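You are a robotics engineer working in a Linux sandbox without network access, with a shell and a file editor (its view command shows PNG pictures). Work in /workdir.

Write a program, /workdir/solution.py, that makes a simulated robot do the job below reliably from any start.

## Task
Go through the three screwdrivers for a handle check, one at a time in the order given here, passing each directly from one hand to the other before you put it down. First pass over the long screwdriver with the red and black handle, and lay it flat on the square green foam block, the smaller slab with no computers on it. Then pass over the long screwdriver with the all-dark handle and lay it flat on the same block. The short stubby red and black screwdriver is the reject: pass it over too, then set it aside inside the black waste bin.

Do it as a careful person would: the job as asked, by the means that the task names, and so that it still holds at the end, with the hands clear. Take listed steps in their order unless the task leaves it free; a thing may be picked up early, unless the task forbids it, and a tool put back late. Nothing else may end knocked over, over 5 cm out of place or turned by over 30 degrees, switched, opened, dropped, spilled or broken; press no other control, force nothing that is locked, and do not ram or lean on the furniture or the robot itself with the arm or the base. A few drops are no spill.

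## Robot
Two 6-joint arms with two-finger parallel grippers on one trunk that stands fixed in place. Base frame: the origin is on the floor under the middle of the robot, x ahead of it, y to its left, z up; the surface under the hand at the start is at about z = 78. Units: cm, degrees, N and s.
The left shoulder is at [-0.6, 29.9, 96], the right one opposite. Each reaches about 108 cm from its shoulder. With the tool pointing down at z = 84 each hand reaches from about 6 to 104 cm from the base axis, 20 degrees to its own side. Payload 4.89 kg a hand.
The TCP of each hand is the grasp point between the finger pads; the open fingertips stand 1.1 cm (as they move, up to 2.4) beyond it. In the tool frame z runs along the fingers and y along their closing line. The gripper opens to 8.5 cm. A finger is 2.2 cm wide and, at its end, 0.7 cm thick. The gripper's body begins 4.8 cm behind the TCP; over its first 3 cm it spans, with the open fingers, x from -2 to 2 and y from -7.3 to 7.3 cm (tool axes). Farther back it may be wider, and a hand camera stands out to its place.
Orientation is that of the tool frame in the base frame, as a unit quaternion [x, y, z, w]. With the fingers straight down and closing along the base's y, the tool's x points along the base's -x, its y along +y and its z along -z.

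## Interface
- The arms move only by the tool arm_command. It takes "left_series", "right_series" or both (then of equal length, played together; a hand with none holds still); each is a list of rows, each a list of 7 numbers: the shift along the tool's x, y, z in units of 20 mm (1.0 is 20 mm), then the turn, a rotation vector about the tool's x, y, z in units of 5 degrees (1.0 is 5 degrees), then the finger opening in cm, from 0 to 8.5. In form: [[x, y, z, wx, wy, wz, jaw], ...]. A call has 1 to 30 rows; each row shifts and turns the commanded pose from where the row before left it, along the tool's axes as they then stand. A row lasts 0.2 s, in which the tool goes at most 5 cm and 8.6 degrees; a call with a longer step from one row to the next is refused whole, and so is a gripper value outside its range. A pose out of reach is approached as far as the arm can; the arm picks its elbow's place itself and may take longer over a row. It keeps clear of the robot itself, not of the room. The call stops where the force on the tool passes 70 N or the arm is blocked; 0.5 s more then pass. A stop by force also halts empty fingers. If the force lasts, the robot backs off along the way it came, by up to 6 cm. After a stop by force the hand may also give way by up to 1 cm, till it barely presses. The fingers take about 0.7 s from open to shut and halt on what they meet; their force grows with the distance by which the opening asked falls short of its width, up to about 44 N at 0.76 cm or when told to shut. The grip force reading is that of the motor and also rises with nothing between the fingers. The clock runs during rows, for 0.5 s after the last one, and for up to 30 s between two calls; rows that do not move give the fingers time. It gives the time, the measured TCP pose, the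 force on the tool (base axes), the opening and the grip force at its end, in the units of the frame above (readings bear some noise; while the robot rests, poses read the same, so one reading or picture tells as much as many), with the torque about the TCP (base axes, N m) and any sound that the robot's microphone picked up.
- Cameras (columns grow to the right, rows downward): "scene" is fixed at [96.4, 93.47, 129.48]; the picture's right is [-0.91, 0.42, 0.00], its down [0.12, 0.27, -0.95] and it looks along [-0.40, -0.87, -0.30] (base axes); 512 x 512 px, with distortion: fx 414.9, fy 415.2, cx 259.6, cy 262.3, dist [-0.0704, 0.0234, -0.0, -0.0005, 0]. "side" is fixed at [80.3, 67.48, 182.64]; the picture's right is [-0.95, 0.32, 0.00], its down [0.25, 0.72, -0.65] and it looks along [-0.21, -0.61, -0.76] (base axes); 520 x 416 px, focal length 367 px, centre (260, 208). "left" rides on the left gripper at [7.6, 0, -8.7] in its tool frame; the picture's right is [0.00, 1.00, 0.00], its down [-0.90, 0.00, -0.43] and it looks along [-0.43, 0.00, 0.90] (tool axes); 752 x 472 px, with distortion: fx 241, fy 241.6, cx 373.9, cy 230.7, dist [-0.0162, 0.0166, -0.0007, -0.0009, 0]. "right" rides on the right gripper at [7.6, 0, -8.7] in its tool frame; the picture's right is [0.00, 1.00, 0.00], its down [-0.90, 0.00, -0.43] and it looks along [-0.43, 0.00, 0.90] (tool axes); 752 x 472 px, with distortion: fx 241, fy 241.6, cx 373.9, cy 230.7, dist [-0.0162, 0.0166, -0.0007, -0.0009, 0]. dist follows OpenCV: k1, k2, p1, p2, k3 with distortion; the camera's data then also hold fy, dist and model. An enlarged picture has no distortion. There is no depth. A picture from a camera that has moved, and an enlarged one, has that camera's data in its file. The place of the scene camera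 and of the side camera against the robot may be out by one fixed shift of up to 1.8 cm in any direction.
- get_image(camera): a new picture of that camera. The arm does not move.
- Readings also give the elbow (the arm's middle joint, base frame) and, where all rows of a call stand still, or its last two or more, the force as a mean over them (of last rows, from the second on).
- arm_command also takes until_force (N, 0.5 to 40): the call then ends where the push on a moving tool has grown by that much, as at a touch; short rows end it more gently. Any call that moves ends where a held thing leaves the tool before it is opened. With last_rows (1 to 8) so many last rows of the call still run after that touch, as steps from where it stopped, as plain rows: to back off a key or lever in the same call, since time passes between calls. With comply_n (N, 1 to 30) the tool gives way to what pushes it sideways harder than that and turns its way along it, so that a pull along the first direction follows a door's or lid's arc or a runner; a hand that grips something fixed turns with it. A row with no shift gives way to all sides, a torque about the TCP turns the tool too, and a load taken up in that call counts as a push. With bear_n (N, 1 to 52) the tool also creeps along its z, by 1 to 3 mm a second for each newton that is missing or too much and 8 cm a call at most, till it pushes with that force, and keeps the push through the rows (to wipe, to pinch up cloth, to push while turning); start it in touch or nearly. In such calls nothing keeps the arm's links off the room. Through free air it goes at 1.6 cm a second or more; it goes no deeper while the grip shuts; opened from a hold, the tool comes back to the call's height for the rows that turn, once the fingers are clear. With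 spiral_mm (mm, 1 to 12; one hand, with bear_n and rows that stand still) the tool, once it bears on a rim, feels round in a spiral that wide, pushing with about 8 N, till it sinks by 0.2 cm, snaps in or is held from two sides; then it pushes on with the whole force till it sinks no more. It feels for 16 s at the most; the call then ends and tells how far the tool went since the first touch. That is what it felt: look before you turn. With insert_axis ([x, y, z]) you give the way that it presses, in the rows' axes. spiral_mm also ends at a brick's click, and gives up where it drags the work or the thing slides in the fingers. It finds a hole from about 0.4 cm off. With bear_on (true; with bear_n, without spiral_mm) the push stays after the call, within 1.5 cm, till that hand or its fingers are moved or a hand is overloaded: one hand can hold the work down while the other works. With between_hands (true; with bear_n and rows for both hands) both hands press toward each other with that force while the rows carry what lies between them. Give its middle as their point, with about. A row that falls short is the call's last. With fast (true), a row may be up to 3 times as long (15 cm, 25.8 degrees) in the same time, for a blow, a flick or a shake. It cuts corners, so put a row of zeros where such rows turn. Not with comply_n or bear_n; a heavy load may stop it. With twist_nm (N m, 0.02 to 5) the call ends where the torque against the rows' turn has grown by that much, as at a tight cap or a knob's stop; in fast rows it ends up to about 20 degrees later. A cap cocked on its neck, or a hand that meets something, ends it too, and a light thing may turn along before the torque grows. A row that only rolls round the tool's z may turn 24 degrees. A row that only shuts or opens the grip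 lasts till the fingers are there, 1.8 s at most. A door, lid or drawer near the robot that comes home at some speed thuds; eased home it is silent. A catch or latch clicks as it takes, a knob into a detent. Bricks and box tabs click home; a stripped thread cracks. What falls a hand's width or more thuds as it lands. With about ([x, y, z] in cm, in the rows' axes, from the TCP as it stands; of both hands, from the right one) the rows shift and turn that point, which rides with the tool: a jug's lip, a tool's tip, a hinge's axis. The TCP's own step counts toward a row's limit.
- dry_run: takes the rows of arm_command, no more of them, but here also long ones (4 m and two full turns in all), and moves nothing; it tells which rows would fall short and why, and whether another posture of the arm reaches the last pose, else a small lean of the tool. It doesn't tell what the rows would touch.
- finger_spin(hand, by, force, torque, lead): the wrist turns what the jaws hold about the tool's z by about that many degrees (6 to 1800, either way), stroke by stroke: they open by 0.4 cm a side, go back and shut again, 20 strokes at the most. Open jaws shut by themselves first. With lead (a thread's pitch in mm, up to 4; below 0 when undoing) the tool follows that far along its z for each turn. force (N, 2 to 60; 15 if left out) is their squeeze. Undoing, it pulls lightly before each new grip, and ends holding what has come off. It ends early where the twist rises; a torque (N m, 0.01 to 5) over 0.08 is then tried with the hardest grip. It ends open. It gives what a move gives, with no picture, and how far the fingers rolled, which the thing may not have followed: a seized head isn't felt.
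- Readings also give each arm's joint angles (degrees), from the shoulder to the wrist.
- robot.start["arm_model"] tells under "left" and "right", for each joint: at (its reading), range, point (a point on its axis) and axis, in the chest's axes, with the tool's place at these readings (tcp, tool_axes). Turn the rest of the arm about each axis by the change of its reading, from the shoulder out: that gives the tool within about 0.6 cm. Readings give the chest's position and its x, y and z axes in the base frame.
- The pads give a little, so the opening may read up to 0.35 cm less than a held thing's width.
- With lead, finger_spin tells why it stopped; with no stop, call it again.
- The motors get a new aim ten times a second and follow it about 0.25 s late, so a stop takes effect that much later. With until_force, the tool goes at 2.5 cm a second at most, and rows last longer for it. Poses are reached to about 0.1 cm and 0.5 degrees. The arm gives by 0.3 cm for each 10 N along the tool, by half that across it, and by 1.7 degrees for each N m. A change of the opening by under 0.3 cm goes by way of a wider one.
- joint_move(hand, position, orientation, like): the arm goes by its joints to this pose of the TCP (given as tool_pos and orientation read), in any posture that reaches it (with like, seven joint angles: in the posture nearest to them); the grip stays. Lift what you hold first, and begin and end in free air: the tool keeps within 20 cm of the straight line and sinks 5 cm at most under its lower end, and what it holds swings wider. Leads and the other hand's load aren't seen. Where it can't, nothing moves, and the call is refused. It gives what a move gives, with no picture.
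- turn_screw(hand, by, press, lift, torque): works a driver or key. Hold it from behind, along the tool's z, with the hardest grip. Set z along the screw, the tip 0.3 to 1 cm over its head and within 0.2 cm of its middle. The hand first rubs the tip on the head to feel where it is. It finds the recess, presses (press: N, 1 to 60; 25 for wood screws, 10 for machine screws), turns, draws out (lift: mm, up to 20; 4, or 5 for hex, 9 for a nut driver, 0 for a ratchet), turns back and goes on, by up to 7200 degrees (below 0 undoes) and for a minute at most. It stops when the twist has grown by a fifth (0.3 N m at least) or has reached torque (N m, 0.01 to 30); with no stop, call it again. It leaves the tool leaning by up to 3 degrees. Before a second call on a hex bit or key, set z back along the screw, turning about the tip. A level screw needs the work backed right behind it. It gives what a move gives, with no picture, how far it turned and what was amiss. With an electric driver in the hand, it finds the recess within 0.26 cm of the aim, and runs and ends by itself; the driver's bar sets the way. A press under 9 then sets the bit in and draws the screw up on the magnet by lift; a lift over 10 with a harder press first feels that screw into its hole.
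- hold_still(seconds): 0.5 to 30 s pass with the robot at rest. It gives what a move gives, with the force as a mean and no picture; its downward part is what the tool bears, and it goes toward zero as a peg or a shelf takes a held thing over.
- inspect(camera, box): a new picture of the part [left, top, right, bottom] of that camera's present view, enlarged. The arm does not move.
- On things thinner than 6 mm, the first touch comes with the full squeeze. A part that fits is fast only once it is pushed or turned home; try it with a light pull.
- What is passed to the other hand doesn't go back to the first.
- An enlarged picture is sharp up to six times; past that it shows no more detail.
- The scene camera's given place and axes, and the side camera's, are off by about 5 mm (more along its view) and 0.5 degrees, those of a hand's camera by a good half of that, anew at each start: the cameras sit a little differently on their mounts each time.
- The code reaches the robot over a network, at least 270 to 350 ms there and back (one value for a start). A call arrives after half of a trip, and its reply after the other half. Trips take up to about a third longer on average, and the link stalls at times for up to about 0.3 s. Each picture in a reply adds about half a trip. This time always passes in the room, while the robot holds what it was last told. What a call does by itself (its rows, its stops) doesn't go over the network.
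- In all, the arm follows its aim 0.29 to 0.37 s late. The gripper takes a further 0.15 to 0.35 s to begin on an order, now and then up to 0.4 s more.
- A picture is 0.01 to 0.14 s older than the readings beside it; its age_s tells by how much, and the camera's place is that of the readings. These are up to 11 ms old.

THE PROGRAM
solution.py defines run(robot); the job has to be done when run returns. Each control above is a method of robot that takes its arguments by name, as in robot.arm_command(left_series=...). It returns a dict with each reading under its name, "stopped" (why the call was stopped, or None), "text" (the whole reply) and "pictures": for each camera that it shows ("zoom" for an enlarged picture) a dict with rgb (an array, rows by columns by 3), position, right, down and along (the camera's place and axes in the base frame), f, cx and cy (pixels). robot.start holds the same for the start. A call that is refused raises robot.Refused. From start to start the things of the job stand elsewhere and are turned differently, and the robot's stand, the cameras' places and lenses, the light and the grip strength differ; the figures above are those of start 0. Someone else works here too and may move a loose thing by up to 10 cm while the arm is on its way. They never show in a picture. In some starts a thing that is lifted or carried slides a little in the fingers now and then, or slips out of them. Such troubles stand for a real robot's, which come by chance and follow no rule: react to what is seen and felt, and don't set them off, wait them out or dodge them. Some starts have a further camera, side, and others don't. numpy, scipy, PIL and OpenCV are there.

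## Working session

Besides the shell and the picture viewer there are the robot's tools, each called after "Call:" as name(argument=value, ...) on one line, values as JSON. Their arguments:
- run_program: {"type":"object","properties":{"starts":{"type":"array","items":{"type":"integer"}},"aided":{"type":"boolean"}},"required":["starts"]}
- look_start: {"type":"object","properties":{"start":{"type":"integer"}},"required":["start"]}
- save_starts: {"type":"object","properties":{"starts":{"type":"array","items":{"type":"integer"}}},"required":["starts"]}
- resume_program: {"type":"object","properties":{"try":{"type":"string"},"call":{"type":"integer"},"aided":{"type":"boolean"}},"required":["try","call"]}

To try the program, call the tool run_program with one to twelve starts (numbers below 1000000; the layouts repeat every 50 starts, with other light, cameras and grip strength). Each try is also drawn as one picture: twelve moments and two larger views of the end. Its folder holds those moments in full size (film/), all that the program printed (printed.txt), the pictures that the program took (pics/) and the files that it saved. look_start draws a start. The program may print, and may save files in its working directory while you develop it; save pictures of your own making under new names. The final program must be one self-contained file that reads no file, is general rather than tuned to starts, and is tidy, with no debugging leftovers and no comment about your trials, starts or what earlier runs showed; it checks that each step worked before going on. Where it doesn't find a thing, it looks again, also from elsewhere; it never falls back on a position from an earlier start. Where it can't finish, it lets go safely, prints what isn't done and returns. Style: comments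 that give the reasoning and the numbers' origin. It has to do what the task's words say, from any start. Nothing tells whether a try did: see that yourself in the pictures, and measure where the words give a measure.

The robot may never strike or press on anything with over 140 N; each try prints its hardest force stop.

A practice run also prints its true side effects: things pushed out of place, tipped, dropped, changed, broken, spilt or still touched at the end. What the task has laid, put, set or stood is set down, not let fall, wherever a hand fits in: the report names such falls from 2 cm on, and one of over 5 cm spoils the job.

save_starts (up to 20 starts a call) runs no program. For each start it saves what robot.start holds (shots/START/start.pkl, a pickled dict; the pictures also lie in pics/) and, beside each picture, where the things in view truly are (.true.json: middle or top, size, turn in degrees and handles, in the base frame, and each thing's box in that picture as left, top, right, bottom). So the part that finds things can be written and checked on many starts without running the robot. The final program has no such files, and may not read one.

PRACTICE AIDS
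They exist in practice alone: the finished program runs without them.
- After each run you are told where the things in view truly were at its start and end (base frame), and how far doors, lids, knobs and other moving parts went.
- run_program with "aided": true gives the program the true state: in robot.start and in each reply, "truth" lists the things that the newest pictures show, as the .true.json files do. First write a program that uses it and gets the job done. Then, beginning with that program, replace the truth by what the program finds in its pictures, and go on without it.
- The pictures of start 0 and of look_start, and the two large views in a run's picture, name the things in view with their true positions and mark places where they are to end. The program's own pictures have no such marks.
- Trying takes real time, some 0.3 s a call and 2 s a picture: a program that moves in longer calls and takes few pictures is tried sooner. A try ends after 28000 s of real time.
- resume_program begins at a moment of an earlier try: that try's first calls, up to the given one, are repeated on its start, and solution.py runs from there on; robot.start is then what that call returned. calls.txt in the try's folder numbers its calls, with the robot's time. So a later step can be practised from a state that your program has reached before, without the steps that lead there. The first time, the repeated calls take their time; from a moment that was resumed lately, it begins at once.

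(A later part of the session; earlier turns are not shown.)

```bash
cd /workdir && cat src/a_geometry.py src/d_hands.py
```

```text
import functools
import itertools
from collections import namedtuple

import cv2
import numpy as np
from scipy.optimize import least_squares
from scipy.spatial.transform import Rotation, Slerp

UP = np.array([0.0, 0.0, 1.0])
OTHER = {"left": "right", "right": "left"}
SIDE = {"left": 1.0, "right": -1.0}      # sign of y on that hand's side

# ---------------------------------------------------------------------------
# The things of the job. Lengths are in cm, angles in degrees throughout.
# ---------------------------------------------------------------------------

DESK = 78.0                              # height of the desk top, as given
FOAM_SIZE = (17.5, 14.7, 2.5)            # measured in rectified pictures
BIN_FOOT, BIN_RIM, BIN_HEIGHT = 9.6, 12.0, 27.0   # outer radii and height, likewise

# A screwdriver is a solid of revolution; s runs along its axis from the butt.
#   profile: (s, radius) of the handle
#   grip:    the dark stretch of s between a red butt and a red collar, if it has them
#   slope:   how far the tip hangs when it lies on a level surface
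#   rear, front: the s at which the two hands hold it in the pass
Driver = namedtuple("Driver", "name length profile grip slope rear front giver")

RED = Driver("long red and black screwdriver", 21.2,
             ((0, 0.8), (0.5, 1.55), (1.2, 1.7), (5.8, 1.63), (8.3, 1.25), (9.7, 1.38), (10.4, 1.35), (10.7, 0.8)),
             (1.7, 8.05), 4.0, 2.2, 6.6, "left")
DARK = Driver("long dark screwdriver", 20.4,
              ((0, 0.7), (0.5, 1.35), (1.2, 1.6), (5.6, 1.62), (8.2, 1.22), (9.7, 1.3), (10.5, 0.85)),
              None, 4.0, 2.2, 6.6, "right")
STUBBY = Driver("stubby screwdriver", 9.4,
                ((0, 0.9), (0.4, 1.7), (0.9, 1.76), (2.8, 1.72), (4.1, 1.35), (5.0, 1.55), (5.35, 1.15)),
                (0.95, 3.95), 9.0, 2.2, 8.3, "left")
SHAFT_RADIUS = 0.3

Pose = namedtuple("Pose", "p R")         # TCP, and the tool's axes as columns
Line = namedtuple("Line", "butt axis")   # a screwdriver, in the base frame or (a hold) in the tool's
Foam = namedtuple("Foam", "xy yaw")      # the block's middle, and the heading of its longer side
# How a hand takes a screwdriver: at s, leaning towards the tip by lean (below 0:
# towards the butt), with its camera on the tip's side (1) or the butt's (-1).
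Grip = namedtuple("Grip", "s lean camera")


def unit(v):
    return np.asarray(v, float) / np.linalg.norm(v)


def turned(v, axis, angle):
    """v turned about the unit vector axis (Rodrigues' formula)."""
    c, s = np.cos(np.radians(angle)), np.sin(np.radians(angle))
    return v * c + np.cross(axis, v) * s + axis * (axis @ v) * (1 - c)


def heading(yaw, rise=0.0):
    yaw, rise = np.radians(yaw), np.radians(rise)
    return np.array([np.cos(yaw) * np.cos(rise), np.sin(yaw) * np.cos(rise), np.sin(rise)])


def yaw_of(v):
    return np.degrees(np.arctan2(v[1], v[0]))


def angle_between(a, b):
    return np.degrees(np.arccos(np.clip(a @ b, -1, 1)))


def point_on(line, s):
    return line.butt + np.multiply.outer(s, line.axis)


def radius_at(driver, s):
    return np.interp(s, *zip(*driver.profile), right=SHAFT_RADIUS)


def resting(driver, s, xy, yaw, surface):
    """The screwdriver lying on a level surface, with its point s over xy."""
    axis = heading(yaw, -driver.slope)
    along, radius = np.array(driver.profile).T
    height = np.max(radius - (along - s) * axis[2]) - 0.1      # the grip's flats lie 1 mm inside the profile
    return Line(np.array([xy[0], xy[1], surface + height]) - s * axis, axis)


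def over_block(foam, xy):
    """How far points lie inside the block's outline; below 0 outside it."""
    axes = np.c_[heading(foam.yaw), heading(foam.yaw + 90)][:2]
    return np.min(np.array(FOAM_SIZE[:2]) / 2 - np.abs((xy - foam.xy) @ axes), axis=-1)


def surface_at(foam, xy):
    return DESK + FOAM_SIZE[2] * (over_block(foam, xy) > 0)


def lies_on(foam, driver, line):
    """Whether the block bears it on both sides of its centre of mass, which is in the handle."""
    return bool(np.all(over_block(foam, point_on(line, np.array([0.2, 0.6]) * driver.length)[:, :2]) > 0))


def may_lean(foam, driver, line):
    """Whether it is partly over the block's edge, and so may not lie level."""
    inside = over_block(foam, point_on(line, np.linspace(0, driver.length, 15))[:, :2])
    return np.max(inside) > -0.5 and not lies_on(foam, driver, line)


def hold_of(grip, depth):
    """The screwdriver in the tool frame, with the point grip.s lying depth beyond the TCP."""
    axis = np.array([grip.camera * np.cos(np.radians(grip.lean)), 0.0, -np.sin(np.radians(grip.lean))])
    return Line(np.array([0.0, 0.0, depth]) - grip.s * axis, axis)


def in_base(pose, hold):
    return Line(pose.p + pose.R @ hold.butt, pose.R @ hold.axis)


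def in_tool(pose, line):
    return Line(pose.R.T @ (line.butt - pose.p), pose.R.T @ line.axis)


def between_pads(hold):
    """A hold brought into the plane between the pads, as shutting them does."""
    return Line(hold.butt * [1, 0, 1], unit(hold.axis * [1, 0, 1]))


def tool_pose(hold, line, roll):
    """The tool pose that brings a hold onto a line: from above, rolled about the line by roll."""
    y = turned(unit(np.cross(line.axis, UP)), line.axis, roll) * np.sign(hold.axis[0])
    closing = np.array([0.0, 1.0, 0.0])
    R = np.c_[line.axis, y, np.cross(line.axis, y)] @ np.array([hold.axis, closing, np.cross(hold.axis, closing)])
    return Pose(line.butt - R @ hold.butt, R)


def backed(pose, by):
    return Pose(pose.p - by * pose.R[:, 2], pose.R)


def raised(pose, by):
    return Pose(pose.p + by * UP, pose.R)


# ---------------------------------------------------------------------------
# The arms: posture and bulk. The controller doesn't keep the links off the
# room, and the wrist is level with the bin's rim when the fingers are at the
# desk, so every pose and path is checked against this model first.
# ---------------------------------------------------------------------------

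# From robot.start["arm_model"], for the left arm; the right is its mirror image.
SHOULDER = np.array([6.0, 42.0, 96.0])
UPPER_ARM, FOREARM, WRIST_ASIDE, WRIST_AHEAD, TOOL_LENGTH = 42.5, 39.2, 13.4, 10.0, 24.2
LINK_RADIUS = 4.2                        # measured 3.8 to 4.0 in a picture from the other hand

Posture = namedtuple("Posture", "elbow wrist1 wrist2 wrist3 slack spin")


def posture(hand, pose):
    """Where the joints stand for a tool pose, elbow up, or None if that is out of reach.

    slack is the reach in hand (cm); spin is the last joint's angle.
    """
    mirror = np.array([1.0, SIDE[hand], 1.0])
    x, z = pose.R[:, 0] * mirror, pose.R[:, 2] * mirror
    wrist3 = pose.p * mirror - TOOL_LENGTH * z
    out = wrist3 - SHOULDER
    span = np.hypot(out[0], out[1])
    if span < 25:                        # folded up against its own shoulder
        return None
    ahead = heading(yaw_of(out) + np.degrees(np.arcsin(WRIST_ASIDE / span)))
    aside = np.cross(UP, ahead)
    if abs(z @ aside) > 0.9:             # within 25 degrees of the wrist's singular line
        return None
    bend = unit(np.cross(z, aside))
    wrist2 = wrist3 - WRIST_AHEAD * bend
    wrist1 = wrist2 + WRIST_ASIDE * aside
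    reach = np.linalg.norm(wrist1 - SHOULDER)
    slack = UPPER_ARM + FOREARM - reach
    if slack < -2 or reach < 20:
        return None
    lift = np.degrees(np.arccos(min(1, (UPPER_ARM ** 2 + reach ** 2 - FOREARM ** 2) / (2 * UPPER_ARM * reach))))
    elbow = SHOULDER + UPPER_ARM * turned((wrist1 - SHOULDER) / reach, aside, -lift)
    spin = np.degrees(np.arctan2(np.cross(bend, x) @ z, -bend @ x))
    return Posture(elbow * mirror, wrist1 * mirror, wrist2 * mirror, wrist3 * mirror, slack, spin)


def fingertip(opening):
    """How far the tips stand beyond the TCP: 2.4 shut, 1.1 open, on the arc of a 5.7 cm link."""
    return 2.42 - 5.7 + np.sqrt(5.7 ** 2 - (opening / 2 - 0.57) ** 2)


def lowest_fingertip(pose, opening):
    """Height of the lowest corner of the fingers, which are 2.2 wide and 0.7 thick."""
    x, y, z = pose.R[2]
    return pose.p[2] + z * fingertip(opening) - 1.1 * abs(x) - (opening / 2 + 0.7) * abs(y)


def hand_balls(opening):
    """The hand as balls (x, y, z, radius) in the tool frame; the first four are the finger pads."""
    half = opening / 2
    balls = [(0, k * (half + 0.4), fingertip(opening) - back, 1.2) for k in (-1, 1) for back in (1.0, 2.8)]
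    balls += [(0, k * (half + 1.6), -3.6, 2.1) for k in (-1, 1)]           # finger links
    balls += [(0, k * 5.0, -7.2, 2.3) for k in (-1, 1)]                    # knuckles
    balls += [(8.3, 0, -9.8, 2.2), (5.3, 0, -11.5, 1.2), (-3.8, 0, -10, 2.8)]   # camera, its stalk, plug
    balls += [(0, 0, -8, 3.3)] + [(0, 0, z, LINK_RADIUS) for z in np.arange(-12.5, -28, -2.5)]
    return np.array(balls, float)


def arm_balls(hand, pose, opening):
    """Hand, wrist and forearm as balls in the base frame, or None if the pose is out of reach."""
    joints = posture(hand, pose)
    if joints is None or abs(joints.spin) > 173:       # the last joint ends at 175
        return None
    balls = hand_balls(opening)
    balls[:, :3] = pose.p + balls[:, :3] @ pose.R.T
    # The housings stand about 2 cm out past their joints.
    links = [np.linspace(joints.wrist3, joints.wrist2 + 0.15 * (joints.wrist2 - joints.wrist3), 6),
             np.linspace(joints.wrist2, joints.wrist1 + 0.15 * (joints.wrist1 - joints.wrist2), 7),
             np.linspace(joints.wrist1, joints.elbow, 12)]
    centres = np.vstack(links)
    return np.vstack([balls, np.c_[centres, np.full(len(centres), LINK_RADIUS)]])


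def driver_balls(driver, line):
    s = np.arange(1.0, driver.length + 0.5, 1.5)
    return np.c_[point_on(line, s), radius_at(driver, s)]


def gap_between(a, b):
    return np.min(np.linalg.norm(a[:, None, :3] - b[None, :, :3], axis=2) - a[:, None, 3] - b[None, :, 3])


def gap_to_bin(balls, centre):
    """Least distance to the bin's wall, from inside or outside; the wall counts as 0.8 thick."""
    foot, wall = np.array([BIN_FOOT - 0.2, DESK]), np.array([BIN_RIM - BIN_FOOT - 0.2, BIN_HEIGHT])
    section = np.c_[np.linalg.norm(balls[:, :2] - centre, axis=1), balls[:, 2]] - foot
    nearest = np.outer(np.clip(section @ wall / (wall @ wall), 0, 1), wall)
    return np.min(np.linalg.norm(section - nearest, axis=1) - balls[:, 3]) - 0.4


# ---------------------------------------------------------------------------
# Moving the hands
# ---------------------------------------------------------------------------

class Trouble(Exception):
    """A step didn't work; the job goes on from what can then be seen."""


class Hands:
    """Turns poses into rows for arm_command, and keeps the newest readings and what each hand holds."""

    def __init__(self, robot):
        self.robot = robot
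        self.readings = robot.start
        self.jaw = {"left": OPEN, "right": OPEN}
        self.load = {"left": None, "right": None}       # (driver, hold)
        self.dropped = set()

    def pose(self, hand):
        return Pose(np.array(self.readings[hand + "_tool_pos"], float),
                    Rotation.from_quat(self.readings[hand + "_orientation"]).as_matrix())

    def width(self, hand):
        return self.readings[hand + "_width"]

    def holder(self):
        return next((hand for hand in OTHER if self.load[hand] is not None), None)

    def arm(self, hand):
        """That arm as balls; only the hand, if the arm stands outside the model's range."""
        pose = self.pose(hand)
        balls = arm_balls(hand, pose, self.width(hand))
        if balls is None:
            balls = hand_balls(self.width(hand))
            balls[:, :3] = pose.p + balls[:, :3] @ pose.R.T
        return balls

    def obstacle(self, hand):
        """That arm and its load, for the other to keep off."""
        if self.load[hand] is None:
            return self.arm(hand)
        driver, hold = self.load[hand]
        return np.vstack([self.arm(hand), driver_balls(driver, in_base(self.pose(hand), hold))])

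    def command(self, hand, rows, **options):
        rows = [[float(v) for v in row] + [float(self.jaw[hand])] for row in rows]
        self.readings = self.robot.arm_command(**{hand + "_series": rows}, **options)
        return self.readings["stopped"]

    def set_jaw(self, hand, opening):
        self.jaw[hand] = min(opening, OPEN)
        self.command(hand, [[0] * 6] * 3)
        return self.width(hand)

    def check_grip(self):
        """Fingers that were told to shut read 0 unless there is something between them."""
        for hand in OTHER:
            if self.load[hand] is not None and self.width(hand) < 0.15:
                self.dropped.add(self.load[hand][0])
                self.load[hand] = None
                raise Trouble("it slipped out of the %s hand" % hand)

    def grasp(self, hand, driver, grasp, force):
        """Feel the way in and shut the fingers; keep them shut only if they stop at about the screwdriver's width."""
        self.straight(hand, grasp.pose, 0.5, until_force=force)
        if not self.arrived(hand, grasp.pose, 0.8):
            raise Trouble("the %s hand met something" % hand)
        before = self.jaw[hand]
        thickness = 2 * np.max(radius_at(driver, held_at(grasp.hold) + np.array([-0.8, 0.8])))
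        if abs(self.set_jaw(hand, 0.0) - thickness) > max(0.3, 0.25 * thickness):
            self.set_jaw(hand, before)
            raise Trouble("the %s hand didn't get hold of it" % hand)
        self.load[hand] = (driver, grasp.hold)

    def let_go(self, hand, opening):
        self.load[hand] = None
        self.set_jaw(hand, opening)
        self.check_grip()

    def withdraw(self):
        """Draw empty hands back from whatever they are at on the desk."""
        for hand in OTHER:
            now = self.pose(hand)
            short = DESK + TALLEST + 1.0 - lowest_fingertip(now, self.width(hand))
            if self.load[hand] is None and short > 0:
                clear = backed(now, CLEAR)
                self.follow(hand, [now, clear, raised(clear, max(0, short - CLEAR / 2))], 1.5)

    def park(self, hand, place, bin_xy):
        """Go to a station; there, empty fingers open, out of the camera's way."""
        self.travel(hand, station(hand, place), bin_xy)
        if self.load[hand] is None and self.jaw[hand] < OPEN:
            self.set_jaw(hand, OPEN)

    def follow(self, hand, poses, step=3.0, **options):
        """Go along closely spaced poses, step cm a row and easing in and out. Returns why it stopped early, or None."""
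        points = np.array([pose.p for pose in poses])
        turns = Rotation.from_matrix([pose.R for pose in poses])
        # Rows needed between neighbours; a row may turn 8.6 degrees.
        needed = np.maximum(np.linalg.norm(np.diff(points, axis=0), axis=1) / step,
                            np.degrees((turns[:-1].inv() * turns[1:]).magnitude()) / 7.5)
        clock = np.r_[0, np.cumsum(needed + 1e-6)]
        between = Slerp(clock, turns)
        calls = np.linspace(0, clock[-1], 1 + int(np.ceil(clock[-1] / 26)))
        for begin, end in zip(calls, calls[1:]):
            count = int(np.ceil(end - begin)) + 3
            pace = np.minimum(3, np.minimum(np.arange(count, 0, -1), np.arange(1, count + 1)))
            times = np.clip(begin + (end - begin) * np.cumsum(pace) / pace.sum(), 0, clock[-1])
            rows, (p, R) = [], self.pose(hand)
            for t, next_R in zip(times, between(times).as_matrix()):
                next_p = np.array([np.interp(t, clock, points[:, k]) for k in range(3)])
                rows.append([*(R.T @ (next_p - p) / 2), *(Rotation.from_matrix(R.T @ next_R).as_rotvec(degrees=True) / 5)])
                p, R = next_p, next_R
            stopped = self.command(hand, rows, **options)
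            if stopped and self.holder() is not None:
                self.command(hand, [[0] * 6] * 3)        # time for emptied fingers to shut
            self.check_grip()
            if stopped:
                return stopped
        return None

    def straight(self, hand, goal, step=2.0, **options):
        return self.follow(hand, [self.pose(hand), goal], step, **options)

    def arrived(self, hand, goal, within=0.6):
        now = self.pose(hand)
        return (np.linalg.norm(now.p - goal.p) < within
                and Rotation.from_matrix(now.R.T @ goal.R).magnitude() < np.radians(3))

    def travel(self, hand, goal, bin_xy):
        """Through free air to a pose, round the bin and the other arm."""
        for _ in range(3):
            if self.arrived(hand, goal, 0.4):
                return
            legs = plan_route(hand, self.pose(hand), goal, max(self.jaw[hand], self.width(hand)), bin_xy,
                              self.load[hand], self.obstacle(OTHER[hand]))
            if legs is None:
                raise Trouble("no clear way for the %s arm" % hand)
            for leg in legs:
                if self.follow(hand, leg, 3.0 if self.load[hand] else 4.0):
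                    break
        if not self.arrived(hand, goal, 1.0):
            raise Trouble("the %s arm didn't get where it was sent" % hand)
```

```bash
cd /workdir && cat src/c_plan.py; cat dev/vis.py; cat dev/t_131.py; cat src/spy.py; ls dev runs shots | head -150
```

```text
# ---------------------------------------------------------------------------
# Planning: of many candidate poses, take the cheapest that is in reach and clear.
# ---------------------------------------------------------------------------

OPEN = 8.5
PLAY = 0.9            # room on each side between an opened finger and the handle
AMPLE = 4.0           # a gap this wide needs no more care
LEAST_GAP = 0.8       # with the padding in the balls, this covers the error in the bin's place
LEAST_SLACK = 0.8     # of reach; the arm's model is good to about 0.6
CLUTTER = 3.0         # chargers and plugs near the screwdrivers are about this tall
TALLEST = 6.5         # a screwdriver on the block, or the power strip on the big slab
CLEAR = 4.0           # drawn back by this much, the fingertips are off a handle
HOVER = 13.0          # from here the camera sees a whole screwdriver
OVER_FOAM = 7.0
STAND_OFF = 9.0       # the taking hand waits this far back
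TWIST = 110.0         # the stubby is too short for two hands in line: they meet at this angle round it
# Held in one of these ways, the stubby hangs well below the fingers, and reaches the bin's floor.
BY_THE_SHAFT, BY_THE_BUTT = Grip(STUBBY.front, 55.0, -1), Grip(STUBBY.rear, -55.0, 1)
# (x, y, z, turn) for the left hand, mirrored for the right; all well above the bin's rim.
ASIDE = (46.0, 44.0, 120.0, -25)                # out of the other arm's way
OUTLOOKS = ((52.0, 22.0, 122.0, 0), ASIDE, (44.0, 16.0, 116.0, 15), (68.0, 24.0, 122.0, 0))

Grasp = namedtuple("Grasp", "pose hold")
Pass = namedtuple("Pass", "giver taker")


def wide_for(driver, s):
    """The opening that goes round the screwdriver at s with some play."""
    return 2 * np.max(radius_at(driver, s + np.array([-1.1, 0, 1.1]))) + 2 * PLAY


def held_at(hold):
    """The s that lies between the pads."""
    return (np.array([0, 0, 1.0]) - hold.butt) @ hold.axis


def station(hand, place):
    """The pose at one of the OUTLOOKS, or ASIDE: fingers nearly down, camera on the robot's side."""
    x, y, z, turn = place
    ahead, down = heading(turn * SIDE[hand]), heading(turn * SIDE[hand], -80)
    back = unit(np.cross(down, np.cross(down, ahead)))
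    return Pose(np.array([x, y * SIDE[hand], z]), np.c_[back, np.cross(down, back), down])


def way_between(hand, start, goal):
    """Poses 1 cm or 2 degrees apart on the straight way, or None if the arm can't follow it.

    The hand swings about the vertical, so that what it holds stays level, and
    the way round that doesn't take the last joint past its end.
    """
    change = Rotation.from_matrix(goal.R @ start.R.T)
    _, _, z, w = change.as_quat()
    least = (2 * np.degrees(np.arctan2(z, w)) + 180) % 360 - 180
    for swing in (least, least - np.copysign(360, least)):
        tip = (Rotation.from_rotvec(-swing * UP, degrees=True) * change).as_rotvec(degrees=True)
        steps = 1 + int(max(np.linalg.norm(goal.p - start.p), np.linalg.norm(tip) / 2, abs(swing) / 2))
        t = np.linspace(0, 1, steps + 1)[:, None]
        turns = Rotation.from_rotvec(t * swing * UP, degrees=True) * Rotation.from_rotvec(t * tip, degrees=True)
        poses = [Pose(p, R) for p, R in zip(start.p + t * (goal.p - start.p), turns.as_matrix() @ start.R)]
        joints = [posture(hand, pose) for pose in poses[::3] + [goal]]
        if (all(joints) and np.max(np.abs(np.diff([j.spin for j in joints]))) < 90
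                and min(j.slack for j in joints) > min(LEAST_SLACK, joints[0].slack) - 0.2):
            return poses
    return None


def gap_at(hand, pose, opening, bin_xy, load=None, other=None):
    """Least gap from the arm and its load (driver, hold) to the bin, the desk's clutter and the other arm."""
    balls = arm_balls(hand, pose, opening)
    if balls is None:
        return -np.inf
    gap = np.min(balls[6:, 2] - balls[6:, 3]) - DESK - CLUTTER + AMPLE / 2
    if load is not None:
        balls = np.vstack([balls, driver_balls(load[0], in_base(pose, load[1]))])
    if bin_xy is not None:
        gap = min(gap, gap_to_bin(balls, bin_xy))
    if other is not None:
        gap = min(gap, gap_between(balls, other))
    return gap


def cost_of(hand, poses, opening, bin_xy, load=None):
    """What speaks against a run of poses: narrow gaps, a stretched arm, the last joint near its end."""
    gap = np.inf
    for pose in poses:
        gap = min(gap, gap_at(hand, pose, opening, bin_xy, load))
        if gap < LEAST_GAP:
            return np.inf
    joints = [posture(hand, pose) for pose in poses]
    slack, spin = min(j.slack for j in joints), max(abs(j.spin) for j in joints)
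    if slack < LEAST_SLACK or spin > 168:
        return np.inf
    return max(0, AMPLE - gap) ** 2 + 0.5 * max(0, 3 - slack) ** 2 + 0.1 * max(0, spin - 150)


def cheapest(options):
    """options: (cost known beforehand, function that gives the further cost and the plan)."""
    best, plan = np.inf, None
    for cost, work_out in sorted(options, key=lambda option: option[0]):
        if cost >= best:
            break
        more, candidate = work_out()
        if cost + more < best:
            best, plan = cost + more, candidate
    return best, plan


def plan_route(hand, start, goal, opening, bin_xy, load, other):
    """Legs from start to goal: straight if that is clear, else by way of points as little higher and nearer as will do.

    A low way over the desk keeps a fall short, should the load slip.
    """
    def gap(pose):
        lowest = lowest_fingertip(pose, opening)
        if load is not None:
            balls = driver_balls(load[0], in_base(pose, load[1]))
            lowest = min(lowest, np.min(balls[:, 2] - balls[:, 3]))
        return min(gap_at(hand, pose, opening, bin_xy, load, other), lowest - DESK - TALLEST + AMPLE / 2)

    def via(pose, height, pull):
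        home = SHOULDER * [1, SIDE[hand], 1] - pose.p
        return Pose(pose.p + pull * heading(yaw_of(home)) + max(0, height - pose.p[2]) * UP, pose.R)

    def routes():
        yield []
        yield [Pose(goal.p, start.R)]
        yield [Pose(start.p, goal.R)]
        for rise, pull in sorted(itertools.product((0, 6, 12, 20, 28, 36), (0, 6, 12)),
                                 key=lambda detour: detour[0] + 2.5 * detour[1])[1:]:
            height = min(min(start.p[2], goal.p[2]) + rise, 126.0)
            first, last = via(start, height, pull), via(goal, height, pull)
            yield from ([first], [last], [first, last], [first, Pose(last.p, first.R)])

    if gap_at(hand, goal, opening, bin_xy, load) < 0:
        return None
    wanted = min(AMPLE - 1, gap(start), gap(goal)) - 0.3
    best, widest = None, min(LEAST_GAP, wanted) - 0.1
    for route in routes():
        route = [start, *route, goal]
        legs = [way_between(hand, a, b) for a, b in zip(route, route[1:])]
        if any(leg is None for leg in legs):
            continue
        poses = [pose for leg in legs for pose in leg]
        if all(gap(pose) > widest for pose in poses[::11]):
            least = min(gap(pose) for pose in poses[::2])
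            if least > widest:
                best, widest = legs, least
            if least >= wanted:
                break
    return best


def hovering(pose):
    """Where the hand comes from and goes to: back along the fingers till they are clear, then up."""
    return raised(backed(pose, CLEAR), HOVER - CLEAR)


def grasp_on(driver, line, grip, roll, spare):
    """The grasp of a lying screwdriver, as deep as leaves the fingertips spare above what it lies on."""
    pose = tool_pose(hold_of(grip, 0.0), line, roll)
    surface = point_on(line, grip.s)[2] - point_on(resting(driver, grip.s, (0, 0), 0, 0.0), grip.s)[2]
    openings = (wide_for(driver, grip.s), 2 * radius_at(driver, grip.s))
    short = surface + spare - min(lowest_fingertip(pose, opening) for opening in openings)
    depth = max(0.9, short / -pose.R[2, 2])
    return Grasp(backed(pose, depth), hold_of(grip, depth))


def finger_room(pose, opening, foam, neighbour):
    """How far the outsides of the fingers stay off the block's side, and off a screwdriver on the block."""
    outside = opening / 2 + 1.3          # a finger is this thick, level with the block's top
    corners = itertools.product((-1.1, 1.1), (-outside, outside), fingertip(opening) - np.arange(2))
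    points = pose.p + np.array(list(corners)) @ pose.R.T
    room = np.min(np.maximum(-over_block(foam, points[:, :2]), points[:, 2] - (DESK + FOAM_SIZE[2] - 1.0)))
    if neighbour is not None:
        room = min(room, gap_between(np.c_[points, np.zeros(len(points))], neighbour))
    return room


def plan_pick(hand, driver, line, grip, foam, bin_xy, neighbour):
    """Cost and grasp for one grip: square from above, or rolled or off centre if only that makes room."""
    opening = wide_for(driver, grip.s)

    def work_out(roll, aside):
        (p, R), hold = grasp_on(driver, line, grip, roll, 0.25)
        pose = Pose(p + aside * R[:, 1], R)
        cost = cost_of(hand, [pose, backed(pose, CLEAR), hovering(pose)], opening, bin_xy)
        return cost + 15 * max(0, 1 - finger_room(pose, opening, foam, neighbour)) ** 2, Grasp(pose, hold)

    return cheapest([((roll / 3) ** 2 + 6 * abs(aside), functools.partial(work_out, roll, aside))
                     for roll in (0, -4, 4, -8, 8, -12, 12, -17, 17) for aside in (0, -0.55, 0.55)])


def pass_poses(giver, first, second, twist, point, turn):
    """Both hands' poses round a point: they form an upright V, each leaning to its own side.

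    twist is the angle between them about the screwdriver; turn swings the V about the vertical.
    """
    line = Line(-held_at(second) * heading(0), heading(0))
    poses = [tool_pose(first, line, 0.0), tool_pose(second, line, twist)]
    z_giver, z_taker = (pose.R[:, 2] for pose in poses)
    down, apart, aside = unit(z_giver + z_taker), unit(z_taker - z_giver), heading(90 * SIDE[giver] + turn)
    R = np.c_[-UP, aside, np.cross(-UP, aside)] @ np.array([down, apart, np.cross(down, apart)])
    return Pass(*(Pose(point + R @ pose.p, R @ pose.R) for pose in poses))


@functools.lru_cache(maxsize=None)
def hands_fit(first, second, twist):
    """Whether two grips leave room between the hands; the plugs and cameras come closest."""
    hands = []
    for pose in pass_poses("left", hold_of(first, 1.3), hold_of(second, 1.3), twist, np.zeros(3), 0):
        hands.append(hand_balls(5.0)[4:])
        hands[-1][:, :3] = pose.p + hands[-1][:, :3] @ pose.R.T
    return gap_between(*hands) > 2.0


def plan_pass(giver, driver, first, second, twists, line, foam, bin_xy):
    """Where to pass: low, beside the block and well in from the desk's edge, so that a slip does no harm.

    twists: (cost, twist) to choose from.
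    """
    taker = OTHER[giver]
    near_x = np.clip(point_on(line, driver.rear)[0], 56.0, 62.0)

    def work_out(ahead, y, height, turn, twist):
        poses = pass_poses(giver, first, second, twist, np.array([near_x + ahead, y, DESK + height]), turn)
        load = driver_balls(driver, in_base(poses.giver, first))
        if np.min(load[:, 2] - load[:, 3]) < DESK + TALLEST + 1.5:
            return np.inf, None
        cost = (cost_of(giver, [poses.giver, backed(poses.giver, STAND_OFF)], OPEN, bin_xy, (driver, first))
                + cost_of(taker, [poses.taker, backed(poses.taker, STAND_OFF)], OPEN, bin_xy))
        if np.isfinite(cost) and gap_between(arm_balls(giver, poses.giver, 3.5)[-30:],
                                             arm_balls(taker, poses.taker, 5.5)[-30:]) < 2.0:
            cost = np.inf
        return cost, poses

    return cheapest([(cost + (ahead / 8) ** 2 + ((y - 6) / 14) ** 2 + (height - 11) / 5 + (turn / 30) ** 2
                      + 0.2 * max(0, 6 + over_block(foam, np.array([near_x + ahead, y]))),
                      functools.partial(work_out, ahead, y, height, turn, twist))
                     for ahead in (0, -5, 5) for y in (6, -2, 14, 22) for height in (11, 13, 17, 23, 32)
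                     for turn in (0, -15, 15, -30, 30, -45, 45) for cost, twist in twists])[1]


def foam_lines(driver, foam):
    """Places on the block as (cost, line): 3.4 to either side of its middle, best along its long side.

    The screwdrivers are longer than the block; they are shifted 1 cm towards
    the tip so that the handle, which bears the weight, is well on it.
    """
    for turn, across in itertools.product(range(0, 360, 15), (-3.4, 3.4)):
        axis = heading(foam.yaw + turn)
        xy = foam.xy + (axis + across * np.cross(UP, axis))[:2]
        askew = min(turn % 90, -turn % 90)
        cost = 1.5 * np.sin(np.radians(turn)) ** 2 + askew / 10
        yield cost, resting(driver, driver.length / 2, xy, foam.yaw + turn, DESK + FOAM_SIZE[2])


def laying_cost(hand, driver, hold, line, bin_xy):
    pose = tool_pose(hold, line, 0.0)
    poses = [pose, raised(pose, OVER_FOAM), backed(pose, CLEAR)]
    return cost_of(hand, poses, wide_for(driver, held_at(hold)), bin_xy, (driver, hold)), pose


def placing_hold(driver, grip):
    """The hold to put it down with: on the block, the fingertips are to reach the foam just as the handle does."""
    if driver is STUBBY:
        return hold_of(grip, 0.9)
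    return grasp_on(driver, resting(driver, grip.s, (0, 0), 0, 0.0), grip, 0.0, 0.0).hold


def plan_laying(hand, driver, hold, foam, bin_xy, neighbour):
    """Cost and tool pose of the best place on the block.

    neighbour: balls of the screwdriver that lies there already. If there is
    none, the other hand must be able to reach the place that is left.
    """
    def place_left(line):
        across = unit(np.cross(UP, line.axis))[:2]
        middle = point_on(line, driver.length / 2)[:2]
        xy = middle - 2 * across * ((middle - foam.xy) @ across)
        follower = placing_hold(DARK, Grip(DARK.front, 26.0, 1))
        return min(20.0, *(laying_cost(OTHER[DARK.giver], DARK, follower, resting(
            DARK, DARK.length / 2, xy - (turn > 0) * 2 * line.axis[:2], yaw_of(line.axis) + turn,
            DESK + FOAM_SIZE[2]), bin_xy)[0] for turn in (0, 180)))

    def work_out(line):
        cost, pose = laying_cost(hand, driver, hold, line, bin_xy)
        if neighbour is None and np.isfinite(cost):
            cost += place_left(line)
        return cost, pose

    options = []
    for cost, line in foam_lines(driver, foam):
        if neighbour is not None:
            # The opened fingers need PLAY and their own 0.7 beside the handle.
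            room = gap_between(driver_balls(driver, line), neighbour)
            if room < PLAY + 0.7 + 0.3:
                continue
            cost += 2 * max(0, 2.8 - room)
        options.append((cost, functools.partial(work_out, line)))
    return cheapest(options)


def grip_choices(driver, passed):
    """(cost, grip to pick it up with, grip to put it down with).

    For a long screwdriver both hands come from above, one behind the other and
    leaning apart. The giver takes the rear if it can: that leaves the taker the
    rest of the handle, should it slide. The bare shaft is the last resort, for
    when something lies against the handle.
    """
    def grips(s, leans, cost=0.0):       # the leans are from upright, as it lies
        return [(cost + (lean / 25) ** 2, Grip(s, lean - driver.slope, camera)) for lean in leans for camera in (1, -1)]

    end, apart, either_way = driver.profile[-1][0], np.array([12, 20, 28, 36, 44]), (0, -12, 12, -24, 24, -36, 36)
    shaft = grips(end + 2.0, (0, 12, 20), 12.0)      # leaning further, only a corner of the pads would reach it
    if passed:
        choices = grips(0.5 * end, either_way) + grips(0.25 * end, either_way, 1.0) + shaft
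        return [(cost, grip, grip) for cost, grip in choices]
    if driver is STUBBY:
        ways = [(grips(driver.rear, either_way), [(0, BY_THE_SHAFT)]), (shaft, [(0, BY_THE_BUTT)])]
    else:
        rear, front = grips(driver.rear, -apart), grips(driver.front, apart)
        ways = [(rear, front), (grips(driver.front, apart, 3.0), rear), (shaft, rear)]
    return [(a + b, first, second) for firsts, seconds in ways for a, first in firsts for b, second in seconds
            if hands_fit(first, second, TWIST if driver is STUBBY else 0)]


BIN_FLOOR = DESK + 0.4


def plan_binning(hand, driver, hold, bin_xy):
    """Cost and poses from over the rim down to 1 cm past touching the bin's floor, or as far as the wrist allows.

    The hand's widest part, from plug to camera, is kept centred in the bin.
    Tilting the fingers back towards the robot lifts the wrist off the rim at
    the bottom; tilting them outwards gains reach at the top.
    """
    opening = wide_for(driver, held_at(hold))
    out = yaw_of(np.append(bin_xy, 0) - SHOULDER * [1, SIDE[hand], 1])
    over_rim = BIN_HEIGHT + 3.0

    def pose_at(height, tilt, spin):
        z = heading(out + 180, tilt - 90)
        x = turned(unit(np.cross(z, np.cross(z, heading(out)))), z, spin)
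        R = np.c_[x, np.cross(z, x), z]
        centred = [2.0, 0.0, np.interp(height, (8, 22), (-10, 0))]
        pose = Pose(np.append(bin_xy, 0.0) - R @ centred, R)
        balls = driver_balls(driver, in_base(pose, hold))
        lowest = min(np.min(balls[:, 2] - balls[:, 3]), lowest_fingertip(pose, opening))
        return raised(pose, BIN_FLOOR + height - lowest)

    def work_out(low_tilt, top_tilt, spin, short):
        poses = [pose_at(height, np.interp(height, (4, over_rim), (low_tilt, top_tilt)), spin)
                 for height in np.linspace(over_rim, short, 9)]
        return cost_of(hand, poses[::-1], opening, bin_xy, (driver, hold)), poses

    return cheapest([(4 * (short + 1) + (low / 20) ** 2 + (top / 20) ** 2,
                      functools.partial(work_out, low, top, spin, short))
                     for low in (0, 6, 12, 18) for top in (0, -12, -24) for spin in range(-160, 161, 20)
                     for short in (-1, 0, 1, 2, 3, 4)])


def plan_setting_down(hand, now, driver, hold, line, foam, bin_xy):
    """A pose near now that brings a hold down, as level as the hand allows: where it lay, or before the block."""
    def work_out(xy, turn, rise):
        axis = heading(yaw_of(line.axis) + turn, rise)
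        goal = Line(np.append(xy, DESK + 2.0) - driver.rear * axis, axis)
        if np.max(over_block(foam, driver_balls(driver, goal)[:, :2])) > -3.5:
            return np.inf, None
        pose = tool_pose(hold, goal, 0.0)
        return cost_of(hand, [pose, raised(pose, TALLEST + 2.0)], OPEN, bin_xy, (driver, hold)), pose

    places = [point_on(line, driver.rear)[:2]] + [np.array([56.0, y]) for y in (-10, 0, 10, 20)]
    return cheapest([(np.linalg.norm(xy - now.p[:2]) / 8 + abs(turn) / 60 + abs(rise) / 10,
                      functools.partial(work_out, xy, turn, rise))
                     for xy in places for turn in range(-180, 180, 30) for rise in (-driver.slope, 15, 30, 45)])[1]
from data import *
exec(open('/workdir/src/c_plan.py').read()); exec(open('/workdir/src/d_vision.py').read())
def woods(L):
    w={}
    for l in L:
        if l['call']=='get_image' and l['kw']['camera'] in('left','right') and l['kw']['camera'] not in w: w[l['kw']['camera']]=wood_colour(l['pic'])
    return w
def view(l,W):
    hands={}
    for h in('left','right'):
        p=rpose(l,h); w=l['readings'][h+'_width']; hands[h]=(p,w,arm_balls(h,p,w))
    return View(l['pic'],W[l['kw']['camera']],l['kw']['camera'],hands)
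def allrays(v):
    p=v.picture; g=np.dstack(np.meshgrid(np.arange(0,p['rgb'].shape[1],2.),np.arange(0,p['rgb'].shape[0],2.))).astype(np.float32)
    lens=np.array([[p["f"],0,p["cx"]],[0,p.get("fy",p["f"]),p["cy"]],[0,0,1]],float)
    flat=cv2.undistortPoints(g.reshape(-1,1,2),lens,np.array(p.get("dist",np.zeros(5)),float))[:,0]
    r=np.c_[flat,np.ones(len(flat))]@camera_axes(p).T; return r/np.linalg.norm(r,axis=1)[:,None],g.shape[:2]
def classpic(v,b=None):
    r,sh=allrays(v); hid=np.isfinite(v.blocked(r,b)).reshape(sh)
    c=v.colours[::2,::2]; im=np.dstack([c[...,0]+c[...,1]*0.9,c[...,2]+c[...,1]*0.9,c[...,1]*0.9])*255
    im[hid]=im[hid]*0.5+np.array([0,0,120]); return im.clip(0,255).astype(np.uint8)
def label(im,t): im=np.ascontiguousarray(im); cv2.putText(im,t,(3,12),0,0.42,(255,255,0),1); return im
def pick(L,tag,cam=None,i=0): return [l for l in L if l['tag']==tag and (cam is None or l['kw']['camera']==cam)][i]
def lineerr(a,b,s):
    d=point_on(a,s)-point_on(b,s); return np.array([d@b.axis,d@unit(np.cross(UP,b.axis)),d[2],(yaw_of(a.axis)-yaw_of(b.axis)+180)%360-180,np.degrees(np.arcsin(a.axis[2])-np.arcsin(b.axis[2]))])
def overlay(v,d,line,size=330,margin=2.0,txt=''):
    sh=HandleShape(d,line,3,unit(np.cross(UP,line.axis))); B=sh.balls(np.zeros(5))
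    c=(B[:,None,:3]+(B[:,None,3:]+margin)*np.vstack([np.eye(3),-np.eye(3)])).reshape(-1,3); px=project(v.picture,c)[0]
    m=(px.min(0)+px.max(0))/2; r=min(240,(px.max(0)-px.min(0)).max()/2)
    g=np.dstack(np.meshgrid(np.linspace(m[0]-r,m[0]+r,size),np.linspace(m[1]-r,m[1]+r,size))).astype(np.float32); p=v.picture
    lens=np.array([[p["f"],0,p["cx"]],[0,p.get("fy",p["f"]),p["cy"]],[0,0,1]],float)
    flat=cv2.undistortPoints(g.reshape(-1,1,2),lens,np.array(p.get("dist",np.zeros(5)),float))[:,0]
    rays=np.c_[flat,np.ones(len(flat))]@camera_axes(p).T; rays/=np.linalg.norm(rays,axis=1)[:,None]
    pt=sh.paint(np.zeros(5),v.origin,rays,0.01).reshape(size,size,2)
    im=(255*(cv2.remap(p['rgb'],g,None,cv2.INTER_CUBIC)/255.)**0.7).astype(np.uint8)
    for ch,col in((1,(0,255,255)),(0,(255,255,0))):
        cs,_=cv2.findContours((pt[...,ch]>0.5).astype(np.uint8),cv2.RETR_LIST,cv2.CHAIN_APPROX_NONE); cv2.drawContours(im,cs,-1,col,1)
    return label(im,txt)
from vis import *
from PIL import Image
L=log('/workdir/runs/020_start131'); W=woods(L); print(W)
vs=[view(l,W) for l in L[:2]]; T=L[1]['T']; b=np.array(T['waste']['centre'][:2])
top=np.hstack([v.picture['rgb'] for v in vs]); bot=np.hstack([cv2.resize(classpic(v,b),(752,472)) for v in vs])
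Image.fromarray(np.vstack([top,bot])).save('m.png')
F=Foam(np.array(T['foam']['centre'][:2]),T['foam']['yaw']+76.7)
print(foam_places(desk_map(vs,DESK+2.5,b)),F,fit_block(vs,*F,b))
for v in vs:
    x,y=np.meshgrid(np.arange(-6,6.,0.5),np.arange(-6,6.,0.5)); px=project(v.picture,np.dstack([x+F.xy[0],y+F.xy[1],x*0+80.5]))[0].astype(int)
    t=v.tones[px[...,1],px[...,0]].reshape(-1,3); print(np.percentile(t,[5,50,95],axis=0).T.round(2),np.percentile(t[:,1]-t[:,2]/2,[5,50,95]).round(2),np.median(v.picture['rgb'][px[...,1],px[...,0]].reshape(-1,3),axis=0))

import json, time, builtins, pickle, traceback
_out=open('out.txt','w')
def print(*a): builtins.print(*a,file=_out,flush=True)
KEY={RED.name:'flat',DARK.name:'cross',STUBBY.name:'stubby'}
np.set_printoptions(precision=2,suppress=True,linewidth=200)
class Spy:
    def __init__(s,robot): s.r=robot; s.start=robot.start; s.Refused=robot.Refused; s.last=robot.start; s.T={}; s.log=[]; s.tag=''; s.n=0; s.trace=[]; s.note(robot.start)
    def note(s,r):
        for o in r.get('truth') or []:
            k=o['name'].split()[0]
            if o['name'] in ('foam block','waste bin') or o['name'].endswith(' screwdriver'):
                job=getattr(s,'_job',None) if '_job' in s.__dict__ else None
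                held=job and job.hands.holder() and KEY[job.hands.load[job.hands.holder()][0].name]==k
                if k in s.T and not held and np.linalg.norm(np.subtract(o['centre'],s.T[k]['centre']))>1.0: print('   ~ moved',s.n,s.tag,k,s.T[k]['centre'],s.T[k]['yaw'],'->',o['centre'],o['yaw'],o['tilt'])
                s.T[k]=o
    def __getattr__(s,n):
        def f(**kw):
            r=getattr(s.r,n)(**kw); s.n+=1
            if r.get('pictures'):
                s.note(r)
                pic=dict(list(r['pictures'].values())[0])
                s.log.append(dict(tag=s.tag,n=s.n,call=n,kw=kw,pic=pic,truth=r.get('truth'),T=dict(s.T),load=[(h,KEY[l[0].name],tuple(l[1])) for h,l in s._job.hands.load.items() if l],readings={k:v for k,v in s.last.items() if k not in ('pictures','text','truth')}))
            else:
                s.last=r
                s.note(r); s.trace.append(dict(n=s.n,tag=s.tag,T=dict(s.T),seen=[o['name'] for o in r.get('truth') or []],load=[(h,KEY[l[0].name],tuple(l[1])) for h,l in s._job.hands.load.items() if l],readings={k:v for k,v in r.items() if k not in ('pictures','text','truth')}))
                if r['stopped']: print('   !',s.n,r['clock'],s.tag,r['stopped'][:70],r['left_width'],r['right_width'],r['left_tool_pos'],r['right_tool_pos'])
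            return r
        return f
def _true(spy,d):
    o=spy.T.get(KEY[d.name])
    if o is None: return None
    c=np.array(o['centre']); h=np.array(o['handles'][0])
    if o['tilt']==0 and c[2]<82.2 and (c[2]<79.7 or c[2]>81.9): return resting(d,d.length/2,c[:2],o['yaw'],DESK if c[2]<80.5 else DESK+2.5)
    a=unit(c-h); a=heading(o['yaw'],np.degrees(np.arcsin(a[2])))
    side=unit(np.cross(a,UP)); a=turned(a,side,-d.slope*np.cos(np.radians(o['tilt'])))
    return Line(h-a*(d.length/2-np.linalg.norm(c-h)),a)
def _err(a,b,s=3):
    if b is None: return ''
    d=point_on(a,s)-point_on(b,s); return np.array([d@b.axis,d@unit(np.cross(UP,b.axis)),d[2],(yaw_of(a.axis)-yaw_of(b.axis)+180)%360-180,np.degrees(np.arcsin(a.axis[2])-np.arcsin(b.axis[2]))]).round(1)
_run=run
def run(robot):
    spy=Spy(robot); G=globals(); last={}
    def wrap(owner,name,after=None,tag=False):
        f=owner[name] if isinstance(owner,dict) else getattr(owner,name)
        def g(*a,**k):
            old=spy.tag
            if tag: spy.tag=(old+'/' if old else '')+name+''.join(' '+KEY[x.name] for x in a if isinstance(x,Driver) and not old)
            try:
                r=f(*a,**k)
                if after: after(r,*a,**k)
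                return r
            finally: spy.tag=old
        owner.__setitem__(name,g) if isinstance(owner,dict) else setattr(owner,name,g)
    wrap(Job,'__init__',lambda r,job,rb: spy.__dict__.update(_job=job))
    wrap(G,'fit_lying',lambda r,v,d,*a,**k: print('    fit',spy.n,spy.tag,'m%.2f'%r.match,'c%.2f'%r.cover,_err(r.found,_true(spy,d))) if 'examine' not in spy.tag else last.setdefault('m',[]).append(round(r.match,2)))
    wrap(G,'hole_angle',lambda r,v,d,l: print('hole',r,'tilt',spy.T[KEY[d.name]]['tilt']))
    wrap(G,'still_there',lambda r,*a: r or print('doubt',spy.n,spy.tag))
    wrap(G,'fit_block',lambda r,*a: 'survey' in spy.tag or print('    block',spy.n,'m%.2f'%r.match,r.found.xy-spy._job.foam.xy,'%.1f'%(r.found.yaw-spy._job.foam.yaw)))
    wrap(G,'shaft_shows',lambda r,*a: last.setdefault('s',[]).append(round(float(r),2)))
    wrap(Job,'examine',lambda r,job,v,d,*a: print('    cand',spy.n,KEY[d.name],'e%.2f'%r[0],*last.pop('m',[]),'sh',*last.pop('s',[]),r[1] and _err(r[1],_true(spy,d))),True)
    wrap(G,'fit_held',lambda r,v,d,P,hold: print('    held',spy.n,spy.tag,'m%.2f'%r.match,'fit',_err(in_base(P,r.found),_true(spy,d),held_at(hold)),'plan',_err(in_base(P,hold),_true(spy,d),held_at(hold))))
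    wrap(Job,'locate_bin',lambda r,job,v: print('    bin',spy.n,job.bin-np.array(spy.T['waste']['centre'][:2]) if 'waste' in spy.T else job.bin))
    wrap(Job,'locate_block',lambda r,job,v: print('    foam',spy.n,spy.tag,*((job.foam.xy-np.array(spy.T['foam']['centre'][:2]),'%.1f'%((job.foam.yaw-spy.T['foam']['yaw']-76.7+90)%180-90)) if 'foam' in spy.T else job.foam)))
    wrap(Hands,'grasp',lambda r,H,h,d,g,f: print('    took',spy.n,h,H.width(h),'s %.1f'%held_at(g.hold),'axis',g.hold.axis))
    wrap(Hands,'let_go',lambda r,H,h,o: print('    letgo',spy.n,h,H.pose(h).p))
    for n in('find','pick','pass_over','lay','put_in_bin','shows_in_bin','finish','set_down','seen_again','check_hold','survey'): wrap(Job,n,None,True)
    try: _run(spy)
    except Exception: print(traceback.format_exc()); raise
    finally:
        print('end',spy.last['clock'],{k:(o['centre'],o['yaw'],o['tilt']) for k,o in spy.T.items()})
        pickle.dump(spy.log,open('log.pkl','wb')); pickle.dump(spy.trace,open('trace.pkl','wb'))
dev:
data.py
events.sh
fake.py
fake2.py
fake3.py
geo.py
m.png
m2.png
mf.py
mont.py
replay.py
show.py
summ.py
t_131.py
t_33.py
t_along.py
t_bin.py
t_cand.py
t_cls.py
t_col.py
t_fit.py
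t_foam.py
t_h3.py
t_held.py
t_hold2.py
t_hole.py
t_hole2.py
t_hole3.py
t_hole4.py
t_hover.py
t_inbin.py
t_kin.py
t_lay.py
t_plan.py
t_prof.py
t_route.py
t_start.py
t_still.py
t_survey.py
t_trace.py
t_x.py
t_zoom.py
truth.py
vis.py

runs:
003_start0
004_start0
005_start0
006_start0
006_start3
007_start0
007_start1
007_start2
007_start3
007_start4
007_start5
008_start10
008_start11
008_start12
008_start13
008_start14
008_start15
008_start23
008_start33
008_start6
008_start7
008_start8
008_start9
009_start16
009_start17
009_start18
009_start19
009_start2
009_start6
010_start20
010_start21
010_start22
010_start24
010_start25
010_start26
010_start27
010_start28
010_start29
010_start30
010_start31
010_start32
011_start21
011_start32
011_start33
011_start34
011_start35
011_start36
011_start37
011_start38
011_start39
011_start51
011_start54
011_start73
012_start133
012_start33
012_start50
012_start52
012_start53
012_start55
012_start56
012_start83
013_start50
013_start51
013_start52
013_start53
014_start50
014_start54
014_start56
014_start59
014_start60
014_start61
014_start62
014_start63
014_start64
014_start65
014_start73
014_start83
015_start100
015_start101
015_start102
015_start103
015_start104
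015_start105
015_start106
015_start107
015_start108
015_start109
015_start110
015_start111
016_start83
017_start112
017_start113
017_start114
017_start115
017_start116
017_start117
017_start118
017_start133
018_start119
018_start120
018_start121
018_start122
018_start123
```

```bash
cd /workdir && ls shots | tr '\n' ' '; echo; ls runs | tail -40 | tr '\n' ' '; cat dev/data.py; df -h /workdir | tail -1; cat dev/t_start.py | head -40
```

```text
0 1 10 11 12 13 14 15 16 17 18 19 2 20 21 22 23 24 25 26 27 28 29 3 30 31 32 33 34 35 36 37 38 39 4 5 6 7 8 9 
015_start103 015_start104 015_start105 015_start106 015_start107 015_start108 015_start109 015_start110 015_start111 016_start83 017_start112 017_start113 017_start114 017_start115 017_start116 017_start117 017_start118 017_start133 018_start119 018_start120 018_start121 018_start122 018_start123 018_start124 019_start119 019_start124 019_start125 019_start126 019_start127 019_start128 019_start129 019_start130 020_start131 020_start132 020_start134 020_start135 020_start136 020_start137 020_start138 020_start139 import sys,pickle,glob,numpy as np
sys.path.insert(0,'/workdir/dev')
exec(open('/workdir/src/a_geometry.py').read())
from geo import project as gproject
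from mont import mont
np.set_printoptions(precision=2,suppress=True,linewidth=170)
DRV={'flat':RED,'cross':DARK,'stubby':STUBBY}
RUNS=sorted(glob.glob('/workdir/runs/00[78]_*'))
def log(run): return pickle.load(open((run if run[0]=='/' else '/workdir/runs/'+run)+'/log.pkl','rb'))
def rpose(l,h): return Pose(np.array(l['readings'][h+'_tool_pos']),Rotation.from_quat(l['readings'][h+'_orientation']).as_matrix())
def true_line(l,k):
    d=DRV[k]; o=l['T'][k]; c=np.array(o['centre']); h=np.array(o['handles'][0])
    if o['tilt']==0 and c[2]<82.2 and (c[2]<79.7 or c[2]>81.9): return resting(d,d.length/2,c[:2],o['yaw'],DESK if c[2]<80.5 else DESK+2.5)
    a=unit(c-h); a=heading(o['yaw'],np.degrees(np.arcsin(a[2])))
    side=unit(np.cross(a,UP)); a=turned(a,side,-d.slope*np.cos(np.radians(o['tilt'])))
    return Line(h-a*(d.length/2-np.linalg.norm(c-h)),a)
def true_foam(l): return Foam(np.array(l['T']['foam']['centre'][:2]),l['T']['foam']['yaw']+76.7)
def true_bin(l): return np.array(l['T']['waste']['centre'][:2])
/dev/vda        252G   13G   70G  15% /
from vis import *
import json
g=[]
for s in range(40):
    st=pickle.load(open(f'/workdir/shots/{s}/start.pkl','rb')); T=[o for f in glob.glob(f'/workdir/shots/{s}/pics/*scene*.true.json') for o in (lambda j:j if isinstance(j,list) else j.get('things',j))(json.load(open(f)))]
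    b=np.array([o for o in T if o['name']=='waste bin'][0]['centre'][:2]); P={h:Pose(np.array(st[h+'_tool_pos']),Rotation.from_quat(st[h+'_orientation']).as_matrix()) for h in OTHER}
    row=[]
    for h in('right','left'):
        legs=plan_route(h,P[h],stations(h)[0],OPEN,None,None,arm_balls(OTHER[h],P[OTHER[h]],OPEN))
        row.append(min(gap_to_bin(arm_balls(h,p,OPEN),b) for leg in legs for p in leg) if legs else -99); row.append(P[h].p[2]); P[h]=stations(h)[0]
    g.append(row+list(b))
g=np.array(g); print(g.min(0),g.max(0))
```

Call:
save_starts(starts=[150,151,152,153,154,155,156,157,158,159,160,161,162,163,164,165,166,167,168,169])

```text
shots/150: start.pkl, pics/000_scene.true.json, pics/000_right.true.json, pics/000_left.true.json, pics/000_side.true.json
shots/151: start.pkl, pics/000_scene.true.json, pics/000_right.true.json, pics/000_left.true.json, pics/000_side.true.json
shots/152: start.pkl, pics/000_scene.true.json, pics/000_right.true.json, pics/000_left.true.json, pics/000_side.true.json
shots/153: start.pkl, pics/000_scene.true.json, pics/000_right.true.json, pics/000_left.true.json, pics/000_side.true.json
shots/154: start.pkl, pics/000_scene.true.json, pics/000_right.true.json, pics/000_left.true.json, pics/000_side.true.json
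shots/155: start.pkl, pics/000_scene.true.json, pics/000_right.true.json, pics/000_left.true.json, pics/000_side.true.json
shots/156: start.pkl, pics/000_scene.true.json, pics/000_right.true.json, pics/000_left.true.json, pics/000_side.true.json
shots/157: start.pkl, pics/000_scene.true.json, pics/000_right.true.json, pics/000_left.true.json, pics/000_side.true.json
shots/158: start.pkl, pics/000_scene.true.json, pics/000_right.true.json, pics/000_left.true.json, pics/000_side.true.json
shots/159: start.pkl, pics/000_scene.true.json, pics/000_right.true.json, pics/000_left.true.json, pics/000_side.true.json
shots/160: start.pkl, pics/000_scene.true.json, pics/000_right.true.json, pics/000_left.true.json, pics/000_side.true.json
shots/161: start.pkl, pics/000_scene.true.json, pics/000_right.true.json, pics/000_left.true.json, pics/000_side.true.json
shots/162: start.pkl, pics/000_scene.true.json, pics/000_right.true.json, pics/000_left.true.json, pics/000_side.true.json
shots/163: start.pkl, pics/000_scene.true.json, pics/000_right.true.json, pics/000_left.true.json, pics/000_side.true.json
shots/164: start.pkl, pics/000_scene.true.json, pics/000_right.true.json, pics/000_left.true.json, pics/000_side.true.json
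shots/165: start.pkl, pics/000_scene.true.json, pics/000_right.true.json, pics/000_left.true.json, pics/000_side.true.json
shots/166: start.pkl, pics/000_scene.true.json, pics/000_right.true.json, pics/000_left.true.json, pics/000_side.true.json
shots/167: start.pkl, pics/000_scene.true.json, pics/000_right.true.json, pics/000_left.true.json, pics/000_side.true.json
shots/168: start.pkl, pics/000_scene.true.json, pics/000_right.true.json, pics/000_left.true.json, pics/000_side.true.json
shots/169: start.pkl, pics/000_scene.true.json, pics/000_right.true.json, pics/000_left.true.json, pics/000_side.true.json
```

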